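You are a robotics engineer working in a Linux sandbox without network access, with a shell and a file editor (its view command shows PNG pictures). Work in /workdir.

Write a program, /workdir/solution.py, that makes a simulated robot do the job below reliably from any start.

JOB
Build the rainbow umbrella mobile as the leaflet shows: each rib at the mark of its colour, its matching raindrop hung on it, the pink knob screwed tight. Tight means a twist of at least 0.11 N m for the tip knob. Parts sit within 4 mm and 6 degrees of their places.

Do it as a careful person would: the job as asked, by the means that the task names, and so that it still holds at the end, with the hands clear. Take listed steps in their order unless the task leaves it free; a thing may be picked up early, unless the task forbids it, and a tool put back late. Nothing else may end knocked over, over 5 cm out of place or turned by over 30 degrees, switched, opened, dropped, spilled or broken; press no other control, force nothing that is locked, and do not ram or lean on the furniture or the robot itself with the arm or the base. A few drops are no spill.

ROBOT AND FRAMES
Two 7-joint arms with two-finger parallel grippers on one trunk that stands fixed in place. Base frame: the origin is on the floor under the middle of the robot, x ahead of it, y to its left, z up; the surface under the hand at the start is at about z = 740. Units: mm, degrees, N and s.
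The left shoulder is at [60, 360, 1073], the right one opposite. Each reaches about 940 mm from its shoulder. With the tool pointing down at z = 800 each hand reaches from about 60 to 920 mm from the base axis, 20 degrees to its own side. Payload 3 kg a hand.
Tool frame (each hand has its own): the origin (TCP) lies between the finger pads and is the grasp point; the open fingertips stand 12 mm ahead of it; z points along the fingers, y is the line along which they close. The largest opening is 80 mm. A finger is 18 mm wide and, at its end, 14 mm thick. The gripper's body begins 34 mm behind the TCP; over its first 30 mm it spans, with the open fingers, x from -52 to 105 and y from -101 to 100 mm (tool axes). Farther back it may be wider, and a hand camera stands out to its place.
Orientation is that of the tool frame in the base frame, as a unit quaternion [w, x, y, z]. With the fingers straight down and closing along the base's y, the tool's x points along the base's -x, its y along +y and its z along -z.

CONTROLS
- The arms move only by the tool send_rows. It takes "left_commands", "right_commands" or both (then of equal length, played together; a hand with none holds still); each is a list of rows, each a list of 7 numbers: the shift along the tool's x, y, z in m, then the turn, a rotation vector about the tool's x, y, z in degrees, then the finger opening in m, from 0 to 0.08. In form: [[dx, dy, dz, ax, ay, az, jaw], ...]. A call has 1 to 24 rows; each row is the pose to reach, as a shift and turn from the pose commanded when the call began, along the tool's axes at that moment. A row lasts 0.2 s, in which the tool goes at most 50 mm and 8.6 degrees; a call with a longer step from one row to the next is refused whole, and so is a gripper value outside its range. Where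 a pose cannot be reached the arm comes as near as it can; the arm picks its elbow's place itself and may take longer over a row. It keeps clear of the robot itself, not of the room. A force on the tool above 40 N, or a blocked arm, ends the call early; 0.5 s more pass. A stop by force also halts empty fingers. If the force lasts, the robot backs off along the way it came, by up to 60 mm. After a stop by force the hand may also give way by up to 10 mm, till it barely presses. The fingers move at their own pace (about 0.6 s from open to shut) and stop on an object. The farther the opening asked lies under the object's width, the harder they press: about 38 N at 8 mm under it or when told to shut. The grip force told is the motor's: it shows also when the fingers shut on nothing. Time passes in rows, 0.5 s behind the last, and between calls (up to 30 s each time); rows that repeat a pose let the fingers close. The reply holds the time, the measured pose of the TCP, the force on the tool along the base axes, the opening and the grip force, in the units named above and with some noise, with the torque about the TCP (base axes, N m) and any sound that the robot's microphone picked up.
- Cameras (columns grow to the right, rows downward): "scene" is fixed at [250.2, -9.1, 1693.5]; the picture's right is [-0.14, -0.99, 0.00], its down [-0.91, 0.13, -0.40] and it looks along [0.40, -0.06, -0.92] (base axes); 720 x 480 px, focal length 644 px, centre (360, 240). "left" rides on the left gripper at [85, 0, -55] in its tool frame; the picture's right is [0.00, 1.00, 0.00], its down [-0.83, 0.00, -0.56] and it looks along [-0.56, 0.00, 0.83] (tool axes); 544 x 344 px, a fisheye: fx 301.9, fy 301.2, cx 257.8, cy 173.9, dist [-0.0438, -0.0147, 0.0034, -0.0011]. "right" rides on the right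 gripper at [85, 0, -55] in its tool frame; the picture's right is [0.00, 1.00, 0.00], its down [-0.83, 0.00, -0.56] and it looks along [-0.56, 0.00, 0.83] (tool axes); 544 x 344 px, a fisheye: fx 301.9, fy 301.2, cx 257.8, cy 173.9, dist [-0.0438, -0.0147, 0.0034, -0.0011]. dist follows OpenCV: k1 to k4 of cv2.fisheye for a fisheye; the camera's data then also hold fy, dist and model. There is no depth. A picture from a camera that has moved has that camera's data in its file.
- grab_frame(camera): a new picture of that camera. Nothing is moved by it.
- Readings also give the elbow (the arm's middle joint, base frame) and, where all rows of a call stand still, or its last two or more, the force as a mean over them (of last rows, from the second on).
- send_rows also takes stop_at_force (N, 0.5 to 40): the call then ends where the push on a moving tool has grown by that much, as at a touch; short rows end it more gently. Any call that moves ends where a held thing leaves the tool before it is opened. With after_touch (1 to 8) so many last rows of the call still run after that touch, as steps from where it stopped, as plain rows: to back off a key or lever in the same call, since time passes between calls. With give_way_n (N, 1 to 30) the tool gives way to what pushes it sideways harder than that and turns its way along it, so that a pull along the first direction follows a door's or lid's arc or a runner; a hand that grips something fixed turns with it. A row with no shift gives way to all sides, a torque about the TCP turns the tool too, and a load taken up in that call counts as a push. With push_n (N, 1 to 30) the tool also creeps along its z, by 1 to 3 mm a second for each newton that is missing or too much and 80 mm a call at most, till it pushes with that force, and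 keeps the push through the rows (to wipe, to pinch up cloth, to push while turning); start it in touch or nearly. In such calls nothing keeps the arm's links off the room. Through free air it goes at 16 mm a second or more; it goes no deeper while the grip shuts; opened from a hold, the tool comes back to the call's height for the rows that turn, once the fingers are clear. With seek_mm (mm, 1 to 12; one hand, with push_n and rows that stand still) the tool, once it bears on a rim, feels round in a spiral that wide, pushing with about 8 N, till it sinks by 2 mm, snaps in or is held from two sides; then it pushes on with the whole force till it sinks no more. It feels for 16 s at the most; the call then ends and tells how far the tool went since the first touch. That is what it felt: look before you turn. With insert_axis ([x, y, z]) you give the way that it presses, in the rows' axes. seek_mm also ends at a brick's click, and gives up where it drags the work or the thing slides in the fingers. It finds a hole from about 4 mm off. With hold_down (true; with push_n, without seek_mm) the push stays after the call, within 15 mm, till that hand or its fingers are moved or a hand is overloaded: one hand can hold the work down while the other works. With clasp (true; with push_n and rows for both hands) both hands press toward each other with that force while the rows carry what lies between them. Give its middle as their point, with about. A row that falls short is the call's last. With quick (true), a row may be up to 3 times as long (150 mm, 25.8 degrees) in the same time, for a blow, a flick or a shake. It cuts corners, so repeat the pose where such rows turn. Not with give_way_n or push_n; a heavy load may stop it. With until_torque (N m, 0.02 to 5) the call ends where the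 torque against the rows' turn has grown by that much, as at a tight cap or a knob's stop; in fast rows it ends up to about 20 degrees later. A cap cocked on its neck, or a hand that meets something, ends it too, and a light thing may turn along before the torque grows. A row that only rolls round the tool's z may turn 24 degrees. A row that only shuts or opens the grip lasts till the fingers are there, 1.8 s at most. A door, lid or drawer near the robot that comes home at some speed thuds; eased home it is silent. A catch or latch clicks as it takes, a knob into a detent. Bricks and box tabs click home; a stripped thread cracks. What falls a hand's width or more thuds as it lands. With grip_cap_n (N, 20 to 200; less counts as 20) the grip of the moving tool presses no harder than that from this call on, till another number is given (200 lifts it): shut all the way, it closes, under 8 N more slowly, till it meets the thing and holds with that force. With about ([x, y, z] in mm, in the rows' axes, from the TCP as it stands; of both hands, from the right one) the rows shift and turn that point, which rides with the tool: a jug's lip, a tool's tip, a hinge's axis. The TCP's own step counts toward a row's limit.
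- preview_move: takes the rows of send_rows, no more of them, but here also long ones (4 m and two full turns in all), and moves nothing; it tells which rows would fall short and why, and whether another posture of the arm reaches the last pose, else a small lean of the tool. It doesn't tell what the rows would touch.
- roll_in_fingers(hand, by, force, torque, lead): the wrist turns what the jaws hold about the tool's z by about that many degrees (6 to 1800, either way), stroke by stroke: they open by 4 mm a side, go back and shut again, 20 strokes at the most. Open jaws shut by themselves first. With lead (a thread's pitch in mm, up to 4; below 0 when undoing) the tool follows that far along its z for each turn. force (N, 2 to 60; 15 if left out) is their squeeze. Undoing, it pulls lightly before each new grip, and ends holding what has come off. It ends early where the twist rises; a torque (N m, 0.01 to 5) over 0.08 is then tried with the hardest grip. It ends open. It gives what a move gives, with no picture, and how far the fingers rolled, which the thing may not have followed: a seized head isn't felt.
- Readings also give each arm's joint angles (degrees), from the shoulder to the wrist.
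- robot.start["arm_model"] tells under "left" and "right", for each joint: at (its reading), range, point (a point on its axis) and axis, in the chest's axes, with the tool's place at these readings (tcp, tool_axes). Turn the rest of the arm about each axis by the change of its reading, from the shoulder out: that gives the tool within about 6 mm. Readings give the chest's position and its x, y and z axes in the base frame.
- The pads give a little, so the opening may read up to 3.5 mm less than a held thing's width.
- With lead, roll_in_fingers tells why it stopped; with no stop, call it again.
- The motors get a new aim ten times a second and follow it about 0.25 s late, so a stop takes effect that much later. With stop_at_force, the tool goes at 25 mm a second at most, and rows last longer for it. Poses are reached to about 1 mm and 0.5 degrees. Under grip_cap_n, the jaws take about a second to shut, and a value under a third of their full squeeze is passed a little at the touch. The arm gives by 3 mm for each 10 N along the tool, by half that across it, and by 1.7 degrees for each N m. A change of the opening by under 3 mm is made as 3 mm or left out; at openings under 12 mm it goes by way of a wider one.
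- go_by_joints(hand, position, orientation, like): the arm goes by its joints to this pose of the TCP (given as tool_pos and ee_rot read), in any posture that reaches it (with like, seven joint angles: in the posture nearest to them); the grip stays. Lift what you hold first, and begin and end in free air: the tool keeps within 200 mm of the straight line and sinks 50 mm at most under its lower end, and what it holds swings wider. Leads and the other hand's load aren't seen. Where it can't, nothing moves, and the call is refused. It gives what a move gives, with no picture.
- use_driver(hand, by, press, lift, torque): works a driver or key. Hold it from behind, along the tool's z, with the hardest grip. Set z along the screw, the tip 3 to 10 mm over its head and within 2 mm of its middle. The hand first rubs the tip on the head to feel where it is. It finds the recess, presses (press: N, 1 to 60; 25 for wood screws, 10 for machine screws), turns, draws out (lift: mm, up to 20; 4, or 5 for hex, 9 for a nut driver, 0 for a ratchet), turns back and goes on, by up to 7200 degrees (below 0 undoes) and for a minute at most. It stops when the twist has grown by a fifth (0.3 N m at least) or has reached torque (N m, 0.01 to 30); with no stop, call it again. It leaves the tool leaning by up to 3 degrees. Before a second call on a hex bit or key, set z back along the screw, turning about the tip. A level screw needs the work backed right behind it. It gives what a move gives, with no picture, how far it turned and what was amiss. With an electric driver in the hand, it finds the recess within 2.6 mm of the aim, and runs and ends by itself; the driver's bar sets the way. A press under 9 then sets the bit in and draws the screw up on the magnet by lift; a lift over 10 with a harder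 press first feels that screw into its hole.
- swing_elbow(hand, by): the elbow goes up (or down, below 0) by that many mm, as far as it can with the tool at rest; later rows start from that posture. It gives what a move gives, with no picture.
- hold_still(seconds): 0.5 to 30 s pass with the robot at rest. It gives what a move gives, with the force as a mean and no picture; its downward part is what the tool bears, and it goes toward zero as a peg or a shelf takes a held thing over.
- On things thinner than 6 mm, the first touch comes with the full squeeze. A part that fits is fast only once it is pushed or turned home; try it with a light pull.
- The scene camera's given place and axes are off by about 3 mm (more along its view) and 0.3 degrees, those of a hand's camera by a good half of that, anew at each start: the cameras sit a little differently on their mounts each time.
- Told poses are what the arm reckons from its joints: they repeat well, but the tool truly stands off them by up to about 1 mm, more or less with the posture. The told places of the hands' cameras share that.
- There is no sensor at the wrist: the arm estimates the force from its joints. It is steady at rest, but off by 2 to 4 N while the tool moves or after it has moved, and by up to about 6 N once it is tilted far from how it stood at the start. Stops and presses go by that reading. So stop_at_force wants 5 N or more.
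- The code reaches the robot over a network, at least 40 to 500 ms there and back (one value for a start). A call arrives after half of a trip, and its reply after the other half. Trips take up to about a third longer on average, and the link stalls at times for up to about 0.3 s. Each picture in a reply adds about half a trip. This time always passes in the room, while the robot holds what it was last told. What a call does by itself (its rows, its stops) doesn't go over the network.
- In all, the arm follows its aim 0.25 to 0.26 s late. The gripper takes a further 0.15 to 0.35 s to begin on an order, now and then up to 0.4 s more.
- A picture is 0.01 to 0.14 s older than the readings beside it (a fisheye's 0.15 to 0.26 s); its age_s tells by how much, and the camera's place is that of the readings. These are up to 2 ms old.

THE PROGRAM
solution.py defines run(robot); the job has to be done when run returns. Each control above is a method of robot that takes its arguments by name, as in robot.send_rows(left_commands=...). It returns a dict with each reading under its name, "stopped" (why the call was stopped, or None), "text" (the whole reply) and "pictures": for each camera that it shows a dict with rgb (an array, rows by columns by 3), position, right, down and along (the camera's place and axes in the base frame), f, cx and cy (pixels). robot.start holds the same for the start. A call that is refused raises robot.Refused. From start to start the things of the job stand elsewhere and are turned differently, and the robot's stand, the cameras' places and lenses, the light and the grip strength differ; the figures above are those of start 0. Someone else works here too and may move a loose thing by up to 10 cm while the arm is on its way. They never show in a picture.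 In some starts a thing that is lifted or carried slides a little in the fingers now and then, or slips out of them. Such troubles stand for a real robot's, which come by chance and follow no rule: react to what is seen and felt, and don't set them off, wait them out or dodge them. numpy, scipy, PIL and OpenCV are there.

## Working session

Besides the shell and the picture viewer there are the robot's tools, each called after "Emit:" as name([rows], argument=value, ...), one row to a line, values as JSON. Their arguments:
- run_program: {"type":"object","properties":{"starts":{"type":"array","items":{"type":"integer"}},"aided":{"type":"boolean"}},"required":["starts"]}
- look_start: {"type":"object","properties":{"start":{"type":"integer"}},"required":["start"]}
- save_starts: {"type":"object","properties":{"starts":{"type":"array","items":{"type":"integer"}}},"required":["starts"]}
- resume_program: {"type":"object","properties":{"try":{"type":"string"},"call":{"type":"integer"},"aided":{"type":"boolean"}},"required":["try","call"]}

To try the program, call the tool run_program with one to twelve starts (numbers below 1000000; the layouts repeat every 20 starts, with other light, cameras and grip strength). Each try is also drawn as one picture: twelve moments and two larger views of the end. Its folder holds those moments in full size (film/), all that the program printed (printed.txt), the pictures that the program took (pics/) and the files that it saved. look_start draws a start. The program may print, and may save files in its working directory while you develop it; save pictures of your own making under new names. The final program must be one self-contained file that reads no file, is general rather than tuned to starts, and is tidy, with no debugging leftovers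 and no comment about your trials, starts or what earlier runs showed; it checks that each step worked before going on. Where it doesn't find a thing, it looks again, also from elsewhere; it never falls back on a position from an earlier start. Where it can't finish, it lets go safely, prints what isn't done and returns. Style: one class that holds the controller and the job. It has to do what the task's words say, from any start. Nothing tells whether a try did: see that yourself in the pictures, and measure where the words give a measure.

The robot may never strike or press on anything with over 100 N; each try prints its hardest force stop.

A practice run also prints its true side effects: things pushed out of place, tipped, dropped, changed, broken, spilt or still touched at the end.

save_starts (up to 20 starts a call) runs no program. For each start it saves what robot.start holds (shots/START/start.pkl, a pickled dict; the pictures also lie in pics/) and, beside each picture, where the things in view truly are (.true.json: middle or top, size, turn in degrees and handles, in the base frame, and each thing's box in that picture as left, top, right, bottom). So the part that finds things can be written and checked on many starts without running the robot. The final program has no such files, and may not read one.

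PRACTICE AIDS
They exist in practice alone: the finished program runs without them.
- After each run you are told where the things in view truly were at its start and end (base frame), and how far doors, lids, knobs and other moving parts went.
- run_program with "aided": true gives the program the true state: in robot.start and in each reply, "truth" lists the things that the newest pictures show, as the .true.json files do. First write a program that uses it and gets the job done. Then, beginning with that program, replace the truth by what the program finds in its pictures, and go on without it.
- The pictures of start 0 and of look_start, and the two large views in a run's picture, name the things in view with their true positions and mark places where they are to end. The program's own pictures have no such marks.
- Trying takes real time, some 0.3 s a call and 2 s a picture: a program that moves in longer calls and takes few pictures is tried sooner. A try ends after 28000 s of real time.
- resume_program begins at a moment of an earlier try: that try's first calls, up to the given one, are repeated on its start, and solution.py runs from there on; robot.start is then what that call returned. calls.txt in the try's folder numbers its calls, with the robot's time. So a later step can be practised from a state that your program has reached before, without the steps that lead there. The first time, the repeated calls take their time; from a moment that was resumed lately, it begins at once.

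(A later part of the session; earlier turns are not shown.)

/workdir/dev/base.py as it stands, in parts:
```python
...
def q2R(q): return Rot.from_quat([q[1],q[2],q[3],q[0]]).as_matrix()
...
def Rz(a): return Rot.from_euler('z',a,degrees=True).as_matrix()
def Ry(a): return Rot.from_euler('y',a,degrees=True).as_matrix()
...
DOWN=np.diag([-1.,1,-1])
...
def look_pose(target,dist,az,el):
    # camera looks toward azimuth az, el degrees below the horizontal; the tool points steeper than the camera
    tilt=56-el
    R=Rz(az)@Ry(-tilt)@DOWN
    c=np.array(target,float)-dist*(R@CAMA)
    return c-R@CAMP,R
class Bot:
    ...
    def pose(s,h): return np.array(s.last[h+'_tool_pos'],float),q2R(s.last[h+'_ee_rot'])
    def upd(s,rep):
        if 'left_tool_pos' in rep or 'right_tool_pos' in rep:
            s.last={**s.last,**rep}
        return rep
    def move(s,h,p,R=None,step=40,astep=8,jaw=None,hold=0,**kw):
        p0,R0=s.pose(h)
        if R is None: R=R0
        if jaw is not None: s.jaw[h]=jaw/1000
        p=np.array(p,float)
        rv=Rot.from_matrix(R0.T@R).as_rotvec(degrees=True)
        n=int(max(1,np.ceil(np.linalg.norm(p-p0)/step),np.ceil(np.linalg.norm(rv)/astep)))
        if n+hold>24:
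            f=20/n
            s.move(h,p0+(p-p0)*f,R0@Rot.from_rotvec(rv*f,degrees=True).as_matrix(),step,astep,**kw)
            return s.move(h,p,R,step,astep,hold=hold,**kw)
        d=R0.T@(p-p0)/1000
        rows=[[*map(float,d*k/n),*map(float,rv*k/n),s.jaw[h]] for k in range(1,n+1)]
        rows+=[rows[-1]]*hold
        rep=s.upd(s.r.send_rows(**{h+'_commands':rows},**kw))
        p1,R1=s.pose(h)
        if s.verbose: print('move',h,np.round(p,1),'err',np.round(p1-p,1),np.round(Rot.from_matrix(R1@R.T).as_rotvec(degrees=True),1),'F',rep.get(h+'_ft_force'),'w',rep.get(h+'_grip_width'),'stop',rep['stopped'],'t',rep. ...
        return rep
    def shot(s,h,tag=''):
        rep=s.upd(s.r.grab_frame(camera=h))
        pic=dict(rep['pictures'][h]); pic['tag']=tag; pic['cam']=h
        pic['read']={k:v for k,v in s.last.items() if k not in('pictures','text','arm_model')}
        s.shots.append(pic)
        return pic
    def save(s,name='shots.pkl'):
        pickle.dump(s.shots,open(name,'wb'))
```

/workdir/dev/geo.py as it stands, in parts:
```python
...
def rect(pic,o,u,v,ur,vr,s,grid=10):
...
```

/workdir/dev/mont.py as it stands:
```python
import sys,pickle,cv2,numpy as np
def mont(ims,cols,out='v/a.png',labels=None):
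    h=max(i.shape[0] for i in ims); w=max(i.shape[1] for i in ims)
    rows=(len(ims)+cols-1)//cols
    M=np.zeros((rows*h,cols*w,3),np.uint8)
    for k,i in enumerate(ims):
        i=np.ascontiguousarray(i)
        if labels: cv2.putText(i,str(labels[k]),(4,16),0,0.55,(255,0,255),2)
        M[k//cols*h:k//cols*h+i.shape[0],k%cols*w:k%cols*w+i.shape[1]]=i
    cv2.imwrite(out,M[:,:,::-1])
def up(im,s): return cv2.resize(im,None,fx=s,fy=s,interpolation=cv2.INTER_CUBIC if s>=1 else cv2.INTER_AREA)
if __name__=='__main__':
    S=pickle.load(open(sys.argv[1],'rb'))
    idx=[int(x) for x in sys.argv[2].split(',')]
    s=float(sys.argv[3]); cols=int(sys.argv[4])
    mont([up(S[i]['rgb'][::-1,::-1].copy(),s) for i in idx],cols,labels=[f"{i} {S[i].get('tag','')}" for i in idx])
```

Emit:
run_program(starts=[0])

```text
start 0: the program ran to its end; ended at 206 s after 120 calls; force stops 1, the hardest at 40 N; side effects: none; picture: runs/003_start0/film.png
truly, at the start (base frame, mm): mobile stand middle [576.0, -27.0, 824.0], turned 145.0 degrees; umbrella rib middle [495.0, 183.0, 779.0], turned 90.0 degrees; raindrop pendant middle [600.0, -287.0, 784.0], turned -90.0 degrees; umbrella rib middle [600.0, 183.0, 779.0], turned 90.0 degrees; raindrop pendant middle [664.0, -287.0, 784.0], turned -90.0 degrees; umbrella rib middle [705.0, 183.0, 779.0], turned 90.0 degrees; raindrop pendant middle [504.0, -223.0, 784.0], turned -90.0 degrees; umbrella rib middle [565.0, 183.0, 779.0], turned 90.0 degrees; raindrop pendant middle [568.0, -223.0, 784.0], turned -90.0 degrees; umbrella rib middle [670.0, 183.0, 779.0], turned 90.0 degrees; raindrop pendant middle [632.0, -223.0, 784.0], turned -90.0 degrees; umbrella rib middle [530.0, 183.0, 779.0], turned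 90.0 degrees; raindrop pendant middle [696.0, -223.0, 784.0], turned -90.0 degrees; umbrella rib middle [635.0, 183.0, 779.0], turned 90.0 degrees; raindrop pendant middle [536.0, -287.0, 784.0], turned -90.0 degrees; crown ring middle [430.0, -223.0, 746.0], turned -35.0 degrees
truly, at the end (base frame, mm): mobile stand middle [659.0, -19.0, 824.0], turned -145.0 degrees; umbrella rib middle [495.0, 183.0, 779.0], turned 90.0 degrees; raindrop pendant middle [600.0, -287.0, 784.0], turned -90.0 degrees; umbrella rib middle [600.0, 183.0, 779.0], turned 90.0 degrees; raindrop pendant middle [664.0, -287.0, 784.0], turned -90.0 degrees; umbrella rib middle [705.0, 183.0, 779.0], turned 90.0 degrees; raindrop pendant middle [504.0, -223.0, 784.0], turned -90.0 degrees; umbrella rib middle [565.0, 183.0, 779.0], turned 90.0 degrees; raindrop pendant middle [568.0, -223.0, 784.0], turned -90.0 degrees; umbrella rib middle [670.0, 183.0, 779.0], turned 90.0 degrees; raindrop pendant middle [632.0, -223.0, 784.0], turned -90.0 degrees; umbrella rib middle [530.0, 183.0, 779.0], turned 90.0 degrees; raindrop pendant middle [696.0, -223.0, 784.0], turned -90.0 degrees; umbrella rib middle [635.0, 183.0, 779.0], turned 90.0 degrees; raindrop pendant middle [536.0, -287.0, 784.0], turned -90.0 degrees; crown ring middle [428.0, -223.0, 746.0], turned -37.0 degrees
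 [ 0.4 -0.2  0.2] F [-0.4, 2.9, 0.4] w 79.9 stop None t 156.7
move left [ 480.    32.6 1015.6] err [ 0.2 -0.9 -0.2] [-0.3  0.3  0.2] F [0.5, -0.4, -0.2] w 79.9 stop None t 158.4
move right [ 480.  -70. 1000.] err [0.2 0.1 0. ] [ 0.1 -0.4 -0.1] F [-1.9, -0.7, -2.2] w 25.1 stop None t 160.7
move left [ 480.    72.6 1015.6] err [-0.3 -0.4 -0.2] [ 0.1 -0.2 -0.3] F [0.1, 0.6, -0.1] w 79.9 stop None t 162.3
move right [ 442.  -74. 1000.] err [0.2 0.3 0.8] [0.1 0.2 0.1] F [-0.7, 1.7, 0.4] w 25.1 stop None t 165.9
move right [442. -74. 767.] err [-0.6  0.1 -1. ] [-0.1  0.  -0.3] F [-1.5, -0.4, 0.5] w 25.1 stop None t 168.1
move right [442.  -74.  757.5] err [ 0.7 -0.2  0.5] [-0.1  0.1  0. ] F [-2.2, -0.5, 1.2] w 25.1 stop None t 169.6
move right [442.7 -74.2 758. ] err [-0.2  0.   0.1] [0.5 0.  0. ] F [-1.8, -0.4, 0.7] w 60.1 stop None t 171.3
move right [442. -74. 900.] err [-0.6  0.2 -0.5] [-0.1 -0.2  0. ] F [-0.5, 1.2, -1.0] w 60.1 stop None t 173.1
move left [ 500.  250. 1050.] err [-0.9  0.5  0.5] [0.1 0.1 0.2] F [0.0, -0.1, -0.8] w 79.9 stop None t 176.8
move right [ 442.  -74. 1000.] err [ 0.1  1.  -0.1] [0.  0.  0.1] F [0.3, -1.6, -0.8] w 60.1 stop None t 178.3
move right [ 576.  -27. 1000.] err [-0.1 -0.5 -0.2] [-0.5  0.1  0. ] F [-1.3, 1.8, -0.1] w 40.0 stop None t 180.1
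move right [576. -27. 930.] err [0.2 0.  0.1] [ 0.1 -0.1 -0.1] F [-0.8, -0.6, 0.8] w 40.0 stop None t 181.3
move right [576. -27. 930.] err [ 0.2 -0.1  0.2] [ 0.2 -0.1 -0.1] F [-0.4, -0.7, 0.4] w 40.0 stop None t 182.3
move right [576. -27. 878.] err [-0.6  0.9 -0.8] [ 0.2 -0.1  0. ] F [0.2, 0.3, -1.0] w 40.0 stop None t 183.9
still [0.1, 0.4, -1.1] [0.03, -0.13, 0.18] 40.0 0.1
move right [576. -27. 878.] err [-0.1 -0.3  0.4] [-0.2  0.5  0.5] F [-0.1, 0.4, -0.3] w 13.9 stop None t 188.2
still [0.2, 0.3, -0.1] [0.04, -0.04, 0.08] 13.9 37.9
move right [576. -27. 893.] err [-0.1 -0.1  0.2] [-0.2  0.  -0.1] F [-0.9, -0.1, -8.7] w 13.9 stop None t 191.5
still [-0.6, -0.1, -8.8] [-0.08, -0.3, 0.02] 13.9 38.2
move right [660. -20. 893.] err [0.2 0.6 0. ] [ 0.2 -0.3 -0.2] F [-1.3, -0.9, -7.9] w 13.9 stop None t 197.6
still [-1.2, -0.8, -7.7] [-0.03, -0.13, 0.07] 13.9 38.2
move right [660. -20. 876.] err [-0.5  0.3  2.6] [-0.3  0.2  0.2] F [-0.5, 1.9, -2.4] w 13.9 stop None t 201.4
move right [659.5 -19.7 878.6] err [-0.1 -0.1 -0.1] [0.  0.  0.1] F [0.5, 1.0, -1.2] w 39.9 stop None t 204.5
move right [ 660.  -20. 1000.] err [ 0.  -1.1 -1.9] [0. 0. 0.] F [-1.4, 0.5, -2.3] w 39.9 stop None t 206.1
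```

```bash
cd /workdir; cut -c1-170 runs/003_start0/printed.txt | sed -e 's/move //' | awk 'NR<=62' | grep -n -E "still|stop [^N]|w [0-9]\.|w 1[0-9]\." | head -50; grep -n "stop [^N]" runs/003_start0/printed.txt | cut -c1-300; python3 -c "
import pickle
print([(i,s['tag']) for i,s in enumerate(pickle.load(open('runs/003_start0/shots.pkl','rb')))])"; python3 dev/mont.py runs/003_start0/shots.pkl 1,3,4,5,6,7,9,11 1.3 2
```

```text
6:still [0.2, 1.3, 0.8] [-0.05, 0.08, 0.08] 20.2 0.0
7:left [495. 168. 798.] err [ 0.2 -0.3  0. ] [ 0.   0.  -0.1] F [0.7, 0.5, -0.2] w 3.6 stop None t 13.2
8:still [0.7, 0.4, -0.2] [-0.12, 0.19, 0.08] 3.6 37.9
9:left [495. 168. 802.] err [ 0.1 -0.4  0.6] [-0.   0.2  0.3] F [-0.3, 0.3, -2.3] w 3.6 stop None t 16.8
10:left [495. 168. 808.] err [ 0.   0.2 -0.6] [-0.2  0.1 -0.2] F [0.9, -2.3, -3.0] w 3.6 stop None t 18.0
11:left [495. 168. 816.] err [-0.1  0.7  0.5] [ 0.2 -0.4 -0.2] F [0.6, 0.4, -2.6] w 3.6 stop None t 19.3
12:left [495. 168. 830.] err [-0.4  0.1 -0.2] [0.2 0.1 0.4] F [0.9, -0.1, -2.6] w 3.6 stop None t 20.8
13:left [ 495.  168. 1000.] err [ 0.5  0.4 -0.6] [-0.4  0.2 -0.3] F [-1.2, -0.1, -0.8] w 3.6 stop None t 22.8
14:still [-1.2, 0.0, -0.5] [-0.2, 0.23, 0.06] 3.6 37.8
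15:left [ 480.   90. 1020.] err [ 0.6 -0.2  0.1] [ 0.1 -0.2 -0.2] F [-0.4, 0.8, 0.0] w 3.6 stop None t 28.4
21:left [ 480.   90. 1020.] err [ 0.1 -0.4 -0.1] [-0.1  0.1  0.2] F [-0.3, 0.0, -0.7] w 3.6 stop None t 41.4
24:left [495. 168. 880.] err [-0.4  0.5  0.1] [0.2 0.1 0.4] F [1.0, 1.6, -0.5] w 3.6 stop None t 48.5
25:left [495. 168. 818.] err [-0.6  0.2  0.3] [-0.2 -0.1 -0.2] F [-0.1, -0.1, 0.9] w 3.6 stop None t 49.7
26:left [495. 168. 818.] err [ 0.3  0.1 -0.7] [-0.2 -0.  -0.2] F [-0.2, -0.3, 0.2] w 3.6 stop None t 50.7
27:left [495.  168.  798.5] err [ 0.1 -0.5  0.5] [ 0.3  0.  -0.2] F [0.2, 0.3, 0.2] w 3.6 stop None t 53.0
28:left [495.1 167.5 799. ] err [-0.1  0.1  0. ] [-0.1  0.1  0.2] F [0.1, 0.3, 0.6] w 19.7 stop None t 54.8
29:left [ 495.  168. 1000.] err [-0.5  0.2 -0.3] [-0.2  0.1  0.2] F [0.5, 0.2, -0.9] w 19.7 stop None t 56.8
34:right [ 504. -223.  808.] err [ 1.6 -0.2  3.8] [-0.1 -0.1  0.3] F [-1.5, 0.4, 8.0] w 15.8 stop None t 65.7
35:still [-1.2, 0.4, 8.5] [0.05, -0.15, 0.01] 15.8 18.0
36:right [ 504. -223.  812.] err [-0.4  0.4 -0.2] [0.  0.1 0. ] F [-0.8, -1.1, 8.1] w 15.8 stop None t 69.1
37:right [ 504. -223.  820.] err [-0.3 -0.3 -1.5] [ 0.  -0.1 -0.1] F [-0.3, 0.2, 2.6] w 12.6 stop None t 70.9
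38:right [ 504. -223.  830.] err [ 0.1  0.2 -0.2] [-0.1  0.2 -0.1] F [-0.9, 0.4, 3.5] w 7.0 stop None t 72.8
39:right [ 504. -223. 1000.] err [  -1.3   -0.3 -105. ] [-0.2  0.  -0.1] F [-1.0, -0.3, -1.6] w 0.0 stop stopped in row 3 (right hand): the held thing left the tool; th
40:still [-1.2, 0.0, -1.1] [-0.05, -0.1, 0.06] 0.0 29.8
41:right [ 480.  -90. 1020.] err [ 0.1 -0.1  0.1] [-0.2  0.   0.2] F [-0.5, -0.8, 0.4] w 0.0 stop None t 89.5
45:right [ 504. -223.  900.] err [ 0.3  1.  -1.3] [ 0.5  0.  -0.1] F [-0.2, 0.3, -0.4] w 0.0 stop None t 98.9
46:right [ 504. -223.  830.] err [ 1.7 -0.2  7.6] [0.  0.1 0.1] F [-1.0, -0.7, 4.4] w 0.0 stop stopped in row 2 (right hand): the force on the tool passed its limit at 
47:right [ 504. -223.  830.] err [2.2 0.8 7. ] [ 0.1 -0.3  0.1] F [-0.9, -1.7, 16.1] w 0.0 stop None t 101.5
48:right [ 504. -223.  809.] err [ 1.7  0.6 28.4] [0.  0.1 0.1] F [-0.4, -0.1, 2.4] w 0.0 stop stopped in row 3 (right hand): the force on the tool changed by as much a
55:still [-0.4, 0.0, -0.4] [-0.12, -0.07, 0.09] 35.8 17.3
39:move right [ 504. -223. 1000.] err [  -1.3   -0.3 -105. ] [-0.2  0.  -0.1] F [-1.0, -0.3, -1.6] w 0.0 stop stopped in row 3 (right hand): the held thing left the tool; the commanded pose is now the measured one t 74.2
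46:move right [ 504. -223.  830.] err [ 1.7 -0.2  7.6] [0.  0.1 0.1] F [-1.0, -0.7, 4.4] w 0.0 stop stopped in row 2 (right hand): the force on the tool passed its limit at 40 N (the readings are from after the stop); the commanded pose is now the measured one t 100.4
48:move right [ 504. -223.  809.] err [ 1.7  0.6 28.4] [0.  0.1 0.1] F [-0.4, -0.1, 2.4] w 0.0 stop stopped in row 3 (right hand): the force on the tool changed by as much as was asked; the commanded pose now lies on the row's line, as far along as the tool got t 103.0
[(0, 'above rib'), (1, 'at rib'), (2, 'held rib'), (3, 'lifted rib'), (4, 'rib side'), (5, 'rib side'), (6, 'rib edge'), (7, 'at drop'), (8, 'held drop'), (9, 'lifted drop'), (10, 'lifted drop later'), (11, 'drop face'), (12, 'drop own'), (13, 'above ring'), (14, 'held ring'), (15, 'ring side'), (16, 'ring under'), (17, 'above knob'), (18, 'held knob'), (19, 'knob side'), (20, 'knob under'), (21, 'stand held')]
```

View /workdir/v/a.png

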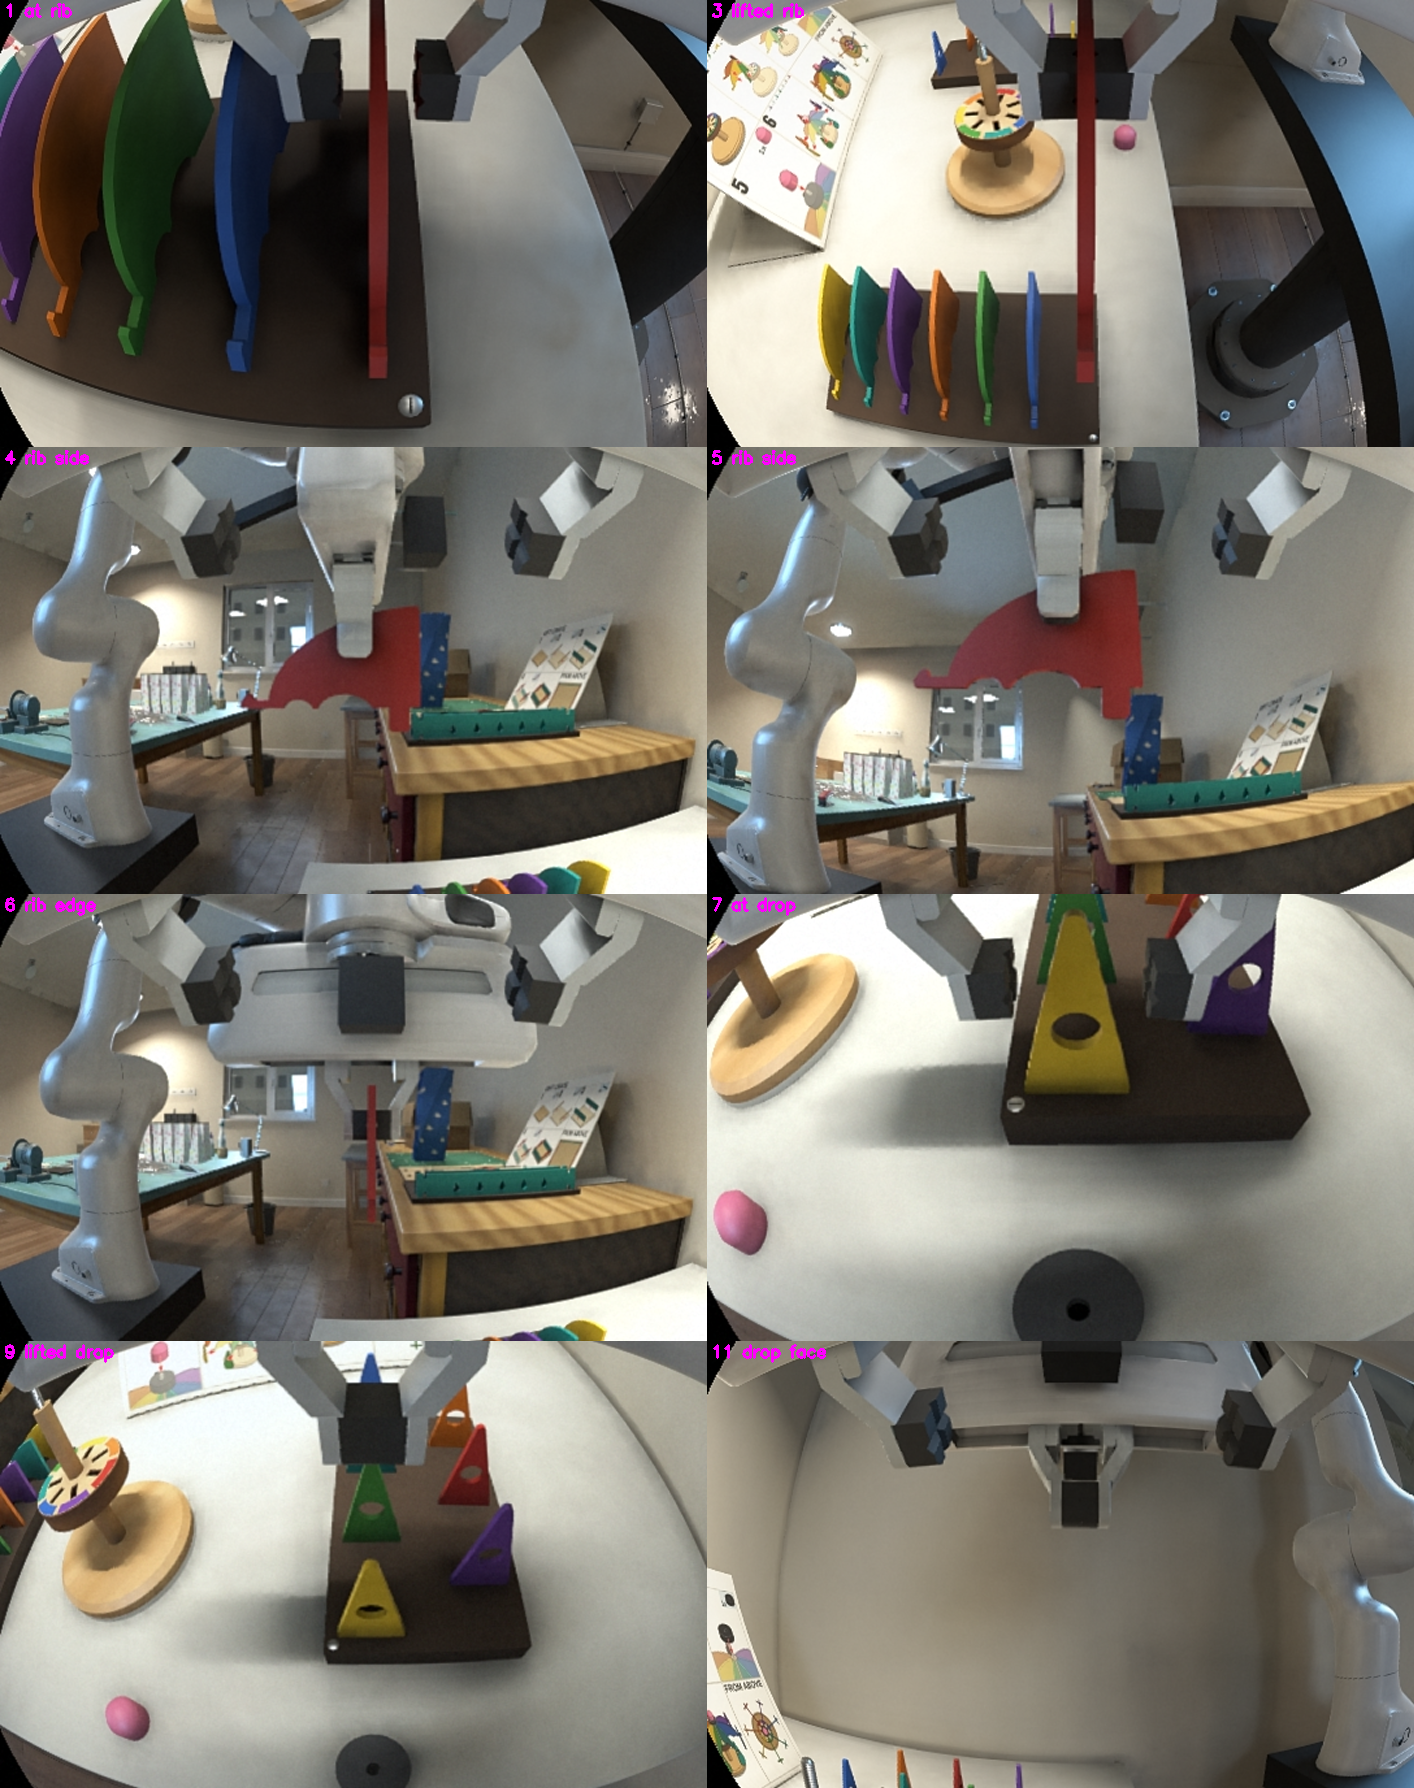

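```bash
cd /workdir; python3 - <<'EOF'
import sys; sys.path.insert(0,'dev')
from geo import *; from mont import *; from base import *
S=pickle.load(open('runs/003_start0/shots.pkl','rb'))
def tool(s,h): return np.array(s['read'][h+'_tool_pos']),q2R(s['read'][h+'_ee_rot'])
p,R=tool(S[5],'left'); a=rect(S[5],p-2*R[:,1],-R[:,0],-R[:,2],(-75,55),(-65,35),7)
p,R=tool(S[6],'left'); b=rect(S[6],p-9*R[:,0],R[:,1],-R[:,2],(-35,35),(-30,70),7)
ims=[]
for i in (15,19):
    p,R=tool(S[i],'right'); ims.append(rect(S[i],p,R[:,1],-R[:,2],(-35,35),(-25,25),5))
ims+= [up(S[i]['rgb'][::-1,::-1][40:165,200:375].copy(),2) for i in (16,20)]
mont([np.hstack([a,b])],1,'v/a.png'); 
A=cv2.imread('v/a.png')[:,:,::-1]; mont([up(S[i]['rgb'][::-1,::-1].copy(),700/544) for i in (16,20)],2,'v/b.png'); B=cv2.imread('v/b.png')[:,:,::-1]
C=np.hstack(ims)
cv2.imwrite('v/a.png',np.vstack([A,C,B[:,:1400]])[:,:,::-1])
EOF
sed -n '55,75p' runs/003_start0/printed.txt | cut -c1-150 | grep still; grep still runs/003_start0/printed.txt | tail -6
```

```text
still [-0.4, 0.0, -0.4] [-0.12, -0.07, 0.09] 35.8 17.3
still [0.3, -0.6, 0.2] [0.03, 0.05, 0.1] 25.1 17.9
still [-0.4, 0.0, -0.4] [-0.12, -0.07, 0.09] 35.8 17.3
still [0.3, -0.6, 0.2] [0.03, 0.05, 0.1] 25.1 17.9
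still [0.1, 0.4, -1.1] [0.03, -0.13, 0.18] 40.0 0.1
still [0.2, 0.3, -0.1] [0.04, -0.04, 0.08] 13.9 37.9
still [-0.6, -0.1, -8.8] [-0.08, -0.3, 0.02] 13.9 38.2
still [-1.2, -0.8, -7.7] [-0.03, -0.13, 0.07] 13.9 38.2
```

View /workdir/v/a.png

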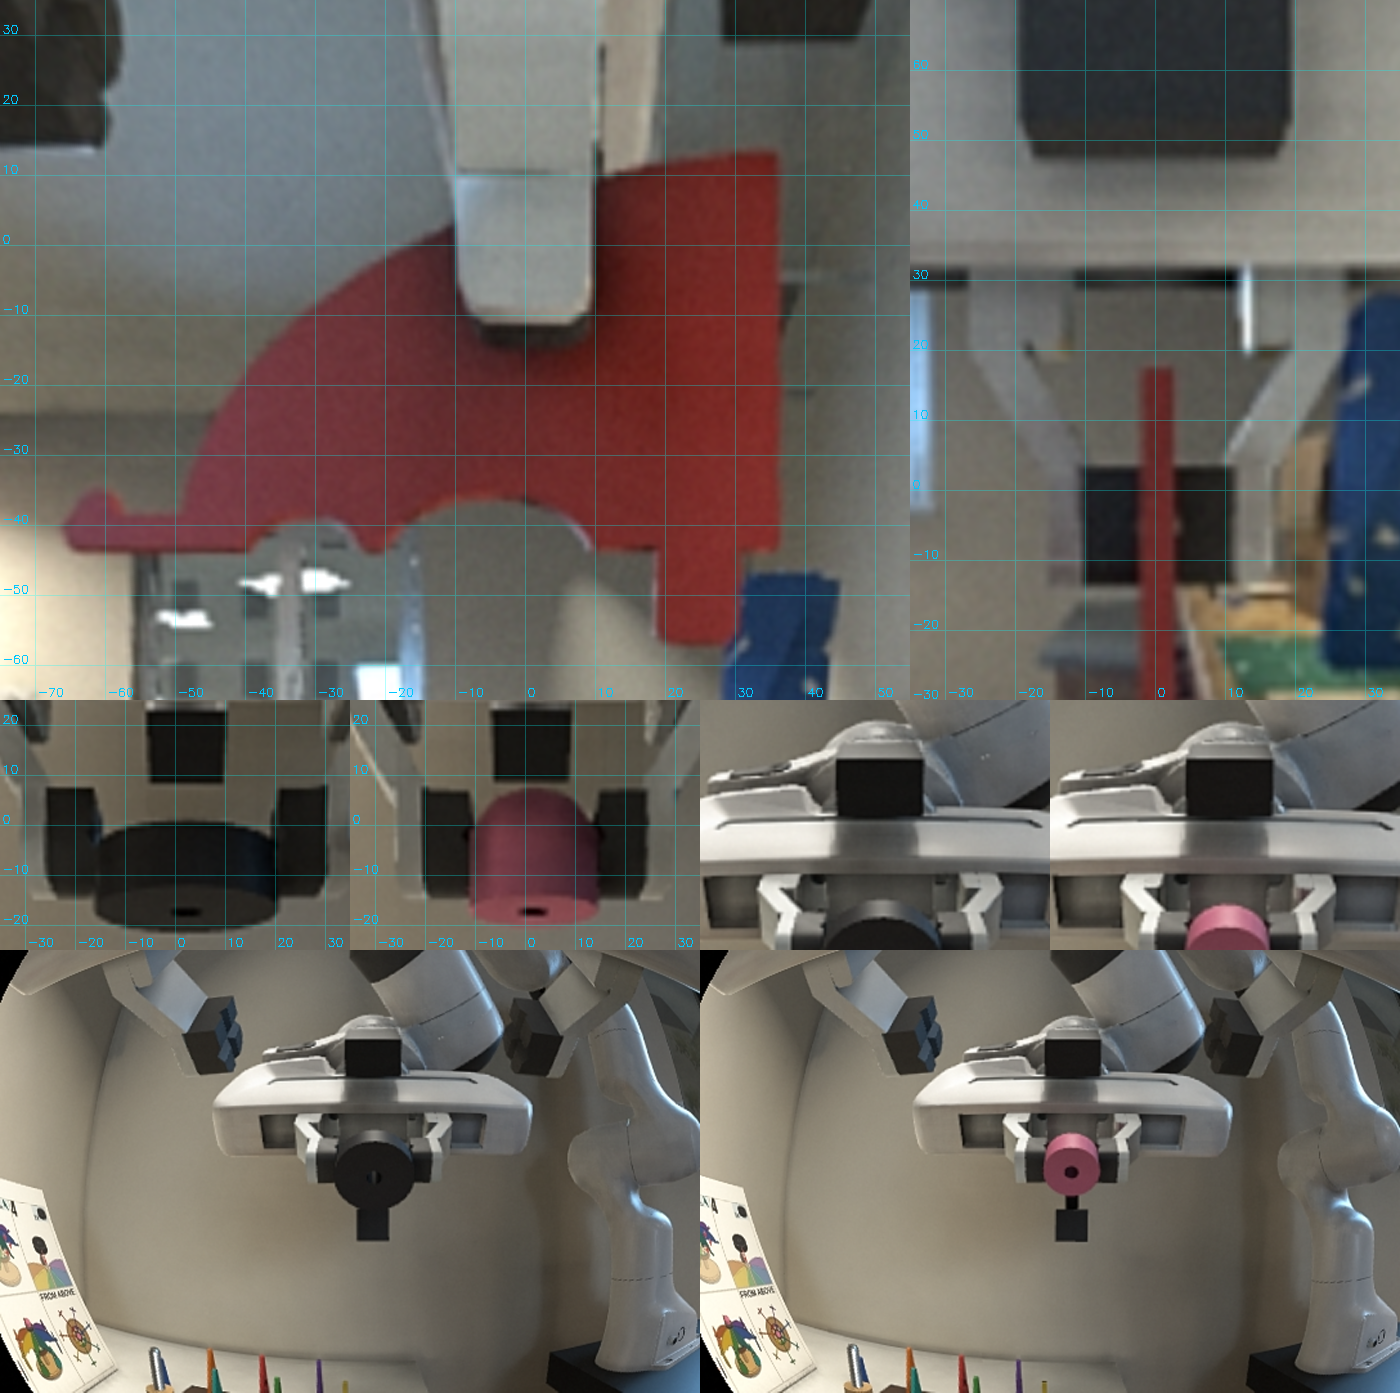

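```bash
cd /workdir; cat > dev/e3.py <<'EOF'
def run(robot):
    b=Bot(robot); b.verbose=False
    log=open('log.txt','w')
    h='left'
    try:
        # dead reckoning of the commanded pose
        p,R=b.pose(h); cmd=[p,R]
        def go(p,R,step=40,hold=0,tag='',**kw):
            p=np.array(p,float); p0,R0=cmd
            rv=Rot.from_matrix(R0.T@R).as_rotvec(degrees=True)
            n=int(max(1,np.ceil(np.linalg.norm(p-p0)/step),np.ceil(np.linalg.norm(rv)/8)))
            d=R0.T@(p-p0)/1000
            rows=[[*map(float,d*k/n),*map(float,rv*k/n),0.08] for k in range(1,n+1)]; rows+=[rows[-1]]*hold
            r=b.upd(robot.send_rows(left_commands=rows,**kw)); cmd[:]=[p,R]; rep(tag,r)
        def rep(tag,r):
            p1,R1=b.pose(h)
            print(f'{tag:10s}',np.round(p1-cmd[0],1),np.round(Rot.from_matrix(R1@cmd[1].T).as_rotvec(degrees=True),2),r[h+'_ft_force'],r[h+'_moment'],r['clock'],file=log)
        def still(t): rep('still',b.upd(robot.hold_still(seconds=t)))
        go([520,100,1000],DOWN,tag='far'); still(1); still(1); still(3)
        go([520,100,1000],DOWN,tag='same'); go([520,100,1000],DOWN,hold=4,tag='same hold')
        for i in range(1,6): go([520+0.3*i,100,1000],DOWN,tag='x+0.3')
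        for i in range(1,6): go([521.5,100,1000-0.3*i],DOWN,tag='z-0.3')
        for i in range(1,5): go([521.5,100,998.5-5*i],DOWN,step=2,tag='z-5')
        go([521.5,100,958.5],DOWN,step=2,tag='z-20 sf',stop_at_force=8); still(1)
        for i in range(1,5): go([521.5,100,958.5],Ry(0.2*i)@DOWN,tag='ry+0.2')
        for i in range(3):
            go([480,200,1000],DOWN,tag='away'); go([521.5,100,958.5],DOWN,tag='back'); still(1)
        # hub views
        C=np.array([576,-27,828.])
        for hand,yaws in (('left',(0,-90,-170,-235,60)),('right',(0,90,170,230,-70))):
            b.move(hand,[576,-27,1000],DOWN)
            cur=0
            for y in yaws:
                while abs(y-cur)>100:
                    cur+=np.sign(y-cur)*90; b.move(hand,[576,-27,980],Rz(cur)@DOWN)
                cur=y; R=Rz(y)@DOWN
                r=b.move(hand,C+[0,0,115]+R[:,0]*15,R); b.shot(hand,'hub')
                print(hand,y,b.pose(hand)[0],r[hand+'_joint angles'],[v for k,v in r.items() if 'allow' in k],file=log)
            b.move(hand,[576,-27,1000],DOWN)
            for az,el,d in ((0,85,200),(0,25,210),(-60 if hand=='left' else 60,35,200)):
                p,R=look_pose(C+[0,0,15],d,az,el)
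                b.move(hand,[p[0],p[1],1000],R); b.move(hand,p,R); b.shot(hand,'hub'); b.move(hand,[p[0],p[1],1000],R)
            if hand=='left':
                for p in ([520,168,900],[600,168,880],[600,168,1000]):
                    b.move(hand,[p[0],p[1],1000],Rz(-90)@DOWN); b.move(hand,p,Rz(-90)@DOWN); b.shot(hand,'ribs')
                b.move(hand,[500,250,1050],DOWN)
            else:
                for p in ([520,-223,900],[600,-287,880],[600,-255,1000]):
                    b.move(hand,[p[0],p[1],1000],Rz(90)@DOWN); b.move(hand,p,Rz(90)@DOWN); b.shot(hand,'drops')
    finally:
        b.save(); log.close()
EOF
cat dev/base.py dev/e3.py > solution.py
```

```text
(no output)
```

Emit:
run_program(starts=[0,20,40])

```text
start 0: the program ran to its end; ended at 168 s after 108 calls; force stops 0; side effects: none; picture: runs/004_start0/film.png
truly, at the start (base frame, mm): mobile stand middle [576.0, -27.0, 824.0], turned 145.0 degrees; umbrella rib middle [495.0, 183.0, 779.0], turned 90.0 degrees; raindrop pendant middle [600.0, -287.0, 784.0], turned -90.0 degrees; umbrella rib middle [600.0, 183.0, 779.0], turned 90.0 degrees; raindrop pendant middle [664.0, -287.0, 784.0], turned -90.0 degrees; umbrella rib middle [705.0, 183.0, 779.0], turned 90.0 degrees; raindrop pendant middle [504.0, -223.0, 784.0], turned -90.0 degrees; umbrella rib middle [565.0, 183.0, 779.0], turned 90.0 degrees; raindrop pendant middle [568.0, -223.0, 784.0], turned -90.0 degrees; umbrella rib middle [670.0, 183.0, 779.0], turned 90.0 degrees; raindrop pendant middle [632.0, -223.0, 784.0], turned -90.0 degrees; umbrella rib middle [530.0, 183.0, 779.0], turned 90.0 degrees; raindrop pendant middle [696.0, -223.0, 784.0], turned -90.0 degrees; umbrella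 rib middle [635.0, 183.0, 779.0], turned 90.0 degrees; raindrop pendant middle [536.0, -287.0, 784.0], turned -90.0 degrees; crown ring middle [430.0, -223.0, 746.0], turned -35.0 degrees
truly, at the end (base frame, mm): mobile stand middle [576.0, -27.0, 824.0], turned 145.0 degrees; umbrella rib middle [495.0, 183.0, 779.0], turned 90.0 degrees; raindrop pendant middle [600.0, -287.0, 784.0], turned -90.0 degrees; umbrella rib middle [600.0, 183.0, 779.0], turned 90.0 degrees; raindrop pendant middle [664.0, -287.0, 784.0], turned -90.0 degrees; umbrella rib middle [705.0, 183.0, 779.0], turned 90.0 degrees; raindrop pendant middle [504.0, -223.0, 784.0], turned -90.0 degrees; umbrella rib middle [565.0, 183.0, 779.0], turned 90.0 degrees; raindrop pendant middle [568.0, -223.0, 784.0], turned -90.0 degrees; umbrella rib middle [670.0, 183.0, 779.0], turned 90.0 degrees; raindrop pendant middle [632.0, -223.0, 784.0], turned -90.0 degrees; umbrella rib middle [530.0, 183.0, 779.0], turned 90.0 degrees; raindrop pendant middle [696.0, -223.0, 784.0], turned -90.0 degrees; umbrella rib middle [635.0, 183.0, 779.0], turned 90.0 degrees; raindrop pendant middle [536.0, -287.0, 784.0], turned -90.0 degrees; crown ring middle [430.0, -223.0, 746.0], turned -35.0 degrees

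start 20: the program ran to its end; ended at 139 s after 108 calls; force stops 0; side effects: none; picture: runs/004_start20/film.png
truly, at the start (base frame, mm): mobile stand middle [576.0, -27.0, 824.0], turned 145.0 degrees; umbrella rib middle [495.0, 183.0, 779.0], turned 90.0 degrees; raindrop pendant middle [600.0, -287.0, 784.0], turned -90.0 degrees; umbrella rib middle [600.0, 183.0, 779.0], turned 90.0 degrees; raindrop pendant middle [664.0, -287.0, 784.0], turned -90.0 degrees; umbrella rib middle [705.0, 183.0, 779.0], turned 90.0 degrees; raindrop pendant middle [504.0, -223.0, 784.0], turned -90.0 degrees; umbrella rib middle [565.0, 183.0, 779.0], turned 90.0 degrees; raindrop pendant middle [568.0, -223.0, 784.0], turned -90.0 degrees; umbrella rib middle [670.0, 183.0, 779.0], turned 90.0 degrees; raindrop pendant middle [632.0, -223.0, 784.0], turned -90.0 degrees; umbrella rib middle [530.0, 183.0, 779.0], turned 90.0 degrees; raindrop pendant middle [696.0, -223.0, 784.0], turned -90.0 degrees; umbrella rib middle [635.0, 183.0, 779.0], turned 90.0 degrees; raindrop pendant middle [536.0, -287.0, 784.0], turned -90.0 degrees; crown ring middle [430.0, -223.0, 746.0], turned -35.0 degrees
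truly, at the end (base frame, mm): mobile stand middle [576.0, -27.0, 824.0], turned 145.0 degrees; umbrella rib middle [495.0, 183.0, 779.0], turned 90.0 degrees; raindrop pendant middle [600.0, -287.0, 784.0], turned -90.0 degrees; umbrella rib middle [600.0, 183.0, 779.0], turned 90.0 degrees; raindrop pendant middle [664.0, -287.0, 784.0], turned -90.0 degrees; umbrella rib middle [705.0, 183.0, 779.0], turned 90.0 degrees; raindrop pendant middle [504.0, -223.0, 784.0], turned -90.0 degrees; umbrella rib middle [565.0, 183.0, 779.0], turned 90.0 degrees; raindrop pendant middle [568.0, -223.0, 784.0], turned -90.0 degrees; umbrella rib middle [670.0, 183.0, 779.0], turned 90.0 degrees; raindrop pendant middle [632.0, -223.0, 784.0], turned -90.0 degrees; umbrella rib middle [530.0, 183.0, 779.0], turned 90.0 degrees; raindrop pendant middle [696.0, -223.0, 784.0], turned -90.0 degrees; umbrella rib middle [635.0, 183.0, 779.0], turned 90.0 degrees; raindrop pendant middle [536.0, -287.0, 784.0], turned -90.0 degrees; crown ring middle [430.0, -223.0, 746.0], turned -35.0 degrees

start 40: the program ran to its end; ended at 133 s after 108 calls; force stops 0; side effects: none; picture: runs/004_start40/film.png
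truly, at the start (base frame, mm): mobile stand middle [576.0, -27.0, 824.0], turned 145.0 degrees; umbrella rib middle [495.0, 183.0, 779.0], turned 90.0 degrees; raindrop pendant middle [600.0, -287.0, 784.0], turned -90.0 degrees; umbrella rib middle [600.0, 183.0, 779.0], turned 90.0 degrees; raindrop pendant middle [664.0, -287.0, 784.0], turned -90.0 degrees; umbrella rib middle [705.0, 183.0, 779.0], turned 90.0 degrees; raindrop pendant middle [504.0, -223.0, 784.0], turned -90.0 degrees; umbrella rib middle [565.0, 183.0, 779.0], turned 90.0 degrees; raindrop pendant middle [568.0, -223.0, 784.0], turned -90.0 degrees; umbrella rib middle [670.0, 183.0, 779.0], turned 90.0 degrees; raindrop pendant middle [632.0, -223.0, 784.0], turned -90.0 degrees; umbrella rib middle [530.0, 183.0, 779.0], turned 90.0 degrees; raindrop pendant middle [696.0, -223.0, 784.0], turned -90.0 degrees; umbrella rib middle [635.0, 183.0, 779.0], turned 90.0 degrees; raindrop pendant middle [536.0, -287.0, 784.0], turned -90.0 degrees; crown ring middle [430.0, -223.0, 746.0], turned -35.0 degrees
truly, at the end (base frame, mm): mobile stand middle [576.0, -27.0, 824.0], turned 145.0 degrees; umbrella rib middle [495.0, 183.0, 779.0], turned 90.0 degrees; raindrop pendant middle [600.0, -287.0, 784.0], turned -90.0 degrees; umbrella rib middle [600.0, 183.0, 779.0], turned 90.0 degrees; raindrop pendant middle [664.0, -287.0, 784.0], turned -90.0 degrees; umbrella rib middle [705.0, 183.0, 779.0], turned 90.0 degrees; raindrop pendant middle [504.0, -223.0, 784.0], turned -90.0 degrees; umbrella rib middle [565.0, 183.0, 779.0], turned 90.0 degrees; raindrop pendant middle [568.0, -223.0, 784.0], turned -90.0 degrees; umbrella rib middle [670.0, 183.0, 779.0], turned 90.0 degrees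; raindrop pendant middle [632.0, -223.0, 784.0], turned -90.0 degrees; umbrella rib middle [530.0, 183.0, 779.0], turned 90.0 degrees; raindrop pendant middle [696.0, -223.0, 784.0], turned -90.0 degrees; umbrella rib middle [635.0, 183.0, 779.0], turned 90.0 degrees; raindrop pendant middle [536.0, -287.0, 784.0], turned -90.0 degrees; crown ring middle [430.0, -223.0, 746.0], turned -35.0 degrees
```

```bash
cd /workdir; ls runs; cat runs/004_start0/log.txt; sed -n 1,30p runs/005_start20/log.txt | cut -c1-50
```

```text
002_start0
003_start0
004_start0
004_start20
004_start40
far        [-0.7 -0.2 -0.4] [ 0.23  0.23 -0.11] [1.3, 1.4, 0.4] [-0.09, 0.27, -0.04] 1.4
still      [-0.5  0.  -0.1] [ 0.    0.11 -0.11] [1.1, 0.8, 0.2] [-0.05, 0.2, -0.1] 3.2
still      [-0.5  0.  -0.1] [ 0.    0.11 -0.11] [1.1, 0.9, 0.2] [-0.05, 0.21, -0.1] 5.0
still      [-0.5  0.  -0.1] [ 0.    0.11 -0.11] [1.3, 0.7, 0.2] [-0.04, 0.22, -0.09] 8.9
same       [-0.5  0.  -0.1] [ 0.    0.11 -0.11] [1.1, 0.8, 0.2] [-0.04, 0.19, -0.08] 9.9
same hold  [-0.5  0.  -0.1] [ 0.    0.11 -0.11] [1.3, 0.7, 0.1] [-0.04, 0.21, -0.09] 11.8
x+0.3      [ 0.2 -0.2 -0.3] [ 0.    0.23 -0.11] [0.9, 0.7, 0.5] [-0.02, 0.18, -0.06] 12.8
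x+0.3      [-0.1 -0.2 -0.2] [ 0.    0.11 -0.11] [0.7, 0.7, 0.5] [-0.03, 0.15, -0.06] 13.8
x+0.3      [-0.4 -0.2 -0.2] [ 0.    0.11 -0.11] [0.9, 0.6, 0.4] [-0.02, 0.19, -0.05] 14.8
x+0.3      [-0.7 -0.2 -0.2] [ 0.    0.11 -0.11] [0.8, 0.6, 0.4] [-0.04, 0.18, -0.05] 15.8
x+0.3      [ 0.2 -0.3 -0.4] [ 0.    0.11 -0.11] [0.5, 0.5, -0.3] [0.01, 0.15, 0.01] 17.0
z-0.3      [ 0.2 -0.3  0. ] [ 0.    0.11 -0.11] [0.5, 0.4, -0.2] [0.02, 0.14, 0.0] 18.0
z-0.3      [ 0.2 -0.3  0.3] [ 0.    0.11 -0.11] [0.4, 0.5, -0.1] [-0.01, 0.15, 0.01] 19.1
z-0.3      [ 0.2 -0.1 -0.4] [ 0.    0.11 -0.11] [0.7, 0.2, 0.4] [0.04, 0.14, 0.01] 20.1
z-0.3      [ 0.2 -0.1  0. ] [ 0.    0.11 -0.11] [0.6, 0.2, 0.3] [0.03, 0.13, 0.01] 21.2
z-0.3      [ 0.2 -0.1  0.3] [ 0.    0.11 -0.11] [0.6, 0.2, 0.3] [0.04, 0.13, 0.01] 22.2
z-5        [ 0.2 -0.1  0.3] [ 0.    0.11 -0.11] [1.0, 0.8, 1.9] [0.01, 0.18, 0.0] 23.6
z-5        [ 0.2 -0.2  0.2] [ 0.    0.11 -0.11] [0.2, 0.5, 2.3] [0.17, 0.08, 0.04] 25.0
z-5        [-0.2 -0.3  0. ] [ 0.    0.11 -0.11] [0.0, -0.8, 1.9] [0.2, 0.02, 0.01] 26.4
z-5        [-0.3  0.2 -0.6] [ 0.11  0.23 -0.11] [0.3, -0.7, 2.1] [0.26, 0.12, -0.05] 27.9
z-20 sf    [0.3 0.2 0.1] [ 0.    0.11 -0.11] [-0.7, -0.3, 1.7] [0.04, -0.01, -0.11] 30.7
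still      [0.3 0.2 0.2] [ 0.    0.11 -0.11] [-0.8, -0.2, 1.8] [0.03, -0.04, -0.12] 32.5
ry+0.2     [0.3 0.2 0.3] [-0.   -0.09 -0.11] [-0.6, -0.3, 1.6] [0.05, -0.01, -0.13] 33.6
ry+0.2     [0.3 0.2 0.3] [-0.   -0.29 -0.11] [-0.7, -0.2, 1.6] [0.03, -0.02, -0.11] 34.6
ry+0.2     [0.4 0.3 0.2] [ 0.11 -0.03 -0.12] [-0.6, 0.3, 1.3] [0.02, -0.04, -0.09] 35.6
ry+0.2     [0.4 0.2 0.2] [ 0.11 -0.23 -0.12] [-0.5, 0.1, 1.5] [0.03, -0.01, -0.08] 36.7
away       [-0.4 -0.3  0. ] [ 0.11 -0.11  0.  ] [0.5, -1.4, -0.2] [0.02, 0.07, -0.23] 38.1
back       [ 0.1 -0.3  0.2] [0.23 0.11 0.11] [-0.8, 1.1, -0.3] [-0.01, 0.22, 0.13] 39.6
still      [-0.5 -0.4 -0.3] [0.   0.   0.11] [-0.3, 0.8, -0.6] [0.03, 0.22, 0.13] 41.4
away       [-0.2  0.   0.2] [-0.23 -0.11  0.11] [1.1, -0.5, -0.5] [0.03, 0.19, 0.16] 42.8
back       [-0.4 -0.5 -0.6] [0.23 0.23 0.11] [-0.4, 0.9, 0.0] [-0.2, 0.1, 0.01] 44.2
still      [-0.2  0.  -0.3] [0.   0.   0.11] [0.0, 1.0, -0.1] [-0.2, 0.11, 0.01] 46.1
away       [-0.1 -0.3 -0.3] [-0.23 -0.11  0.11] [0.7, -1.2, -0.2] [0.04, 0.25, -0.08] 47.6
back       [-0.4 -0.1  0.3] [0.23 0.11 0.23] [0.7, 0.2, -0.1] [0.01, 0.46, -0.02] 49.1
still      [-0.2 -0.2  0.2] [0.   0.   0.11] [0.8, 0.3, -0.3] [0.02, 0.49, 0.01] 50.9
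left 0 [561.  -27.  943.1] [23.5, 23.3, 15.4, 107.2, -7.9, 50.4, 42.4] [[280.0, -80.0]]
left -90 [576.3 -12.4 942.5] [9.7, 25.9, 28.6, 106.3, -15.1, 51.3, -44.8] [[190.0, -180.0]]
left -170 [590.4 -23.9 942.9] [0.8, 32.9, 40.6, 100.8, -25.5, 55.8, -118.4] [[100.0, -260.0]]
left -235 [585.2 -39.6 943.4] [-5.4, 38.8, 51.0, 98.7, -34.6, 59.5, -177.3] [[40.0, -320.0]]
left 60 [568.6 -39.9 942.7] [31.7, 25.0, 7.2, 103.8, -3.6, 51.5, 100.2] [[340.0, -20.0]]
right 0 [560.9 -26.3 943.2] [15.7, 18.7, 18.9, 114.6, -8.2, 48.0, 39.5] [[80.0, -280.0]]
right 90 [576.4 -42.  942.5] [2.4, 21.3, 30.8, 113.6, -13.8, 48.5, -49.4] [[180.0, -180.0]]
right 170 [590.9 -28.8 943. ] [-6.4, 28.2, 42.3, 108.1, -23.7, 52.9, -123.0] [[260.0, -100.0]]
right 230 [585.3 -16.  943.3] [-14.1, 33.9, 53.4, 107.0, -32.9, 56.0, -176.1] [[320.0, -40.0]]
right -70 [570.7 -13.1 942.5] [23.6, 20.7, 11.2, 110.8, -5.1, 49.2, 107.2] [[10.0, -350.0]]sed: can't read runs/005_start20/log.txt: No such file or directory
```

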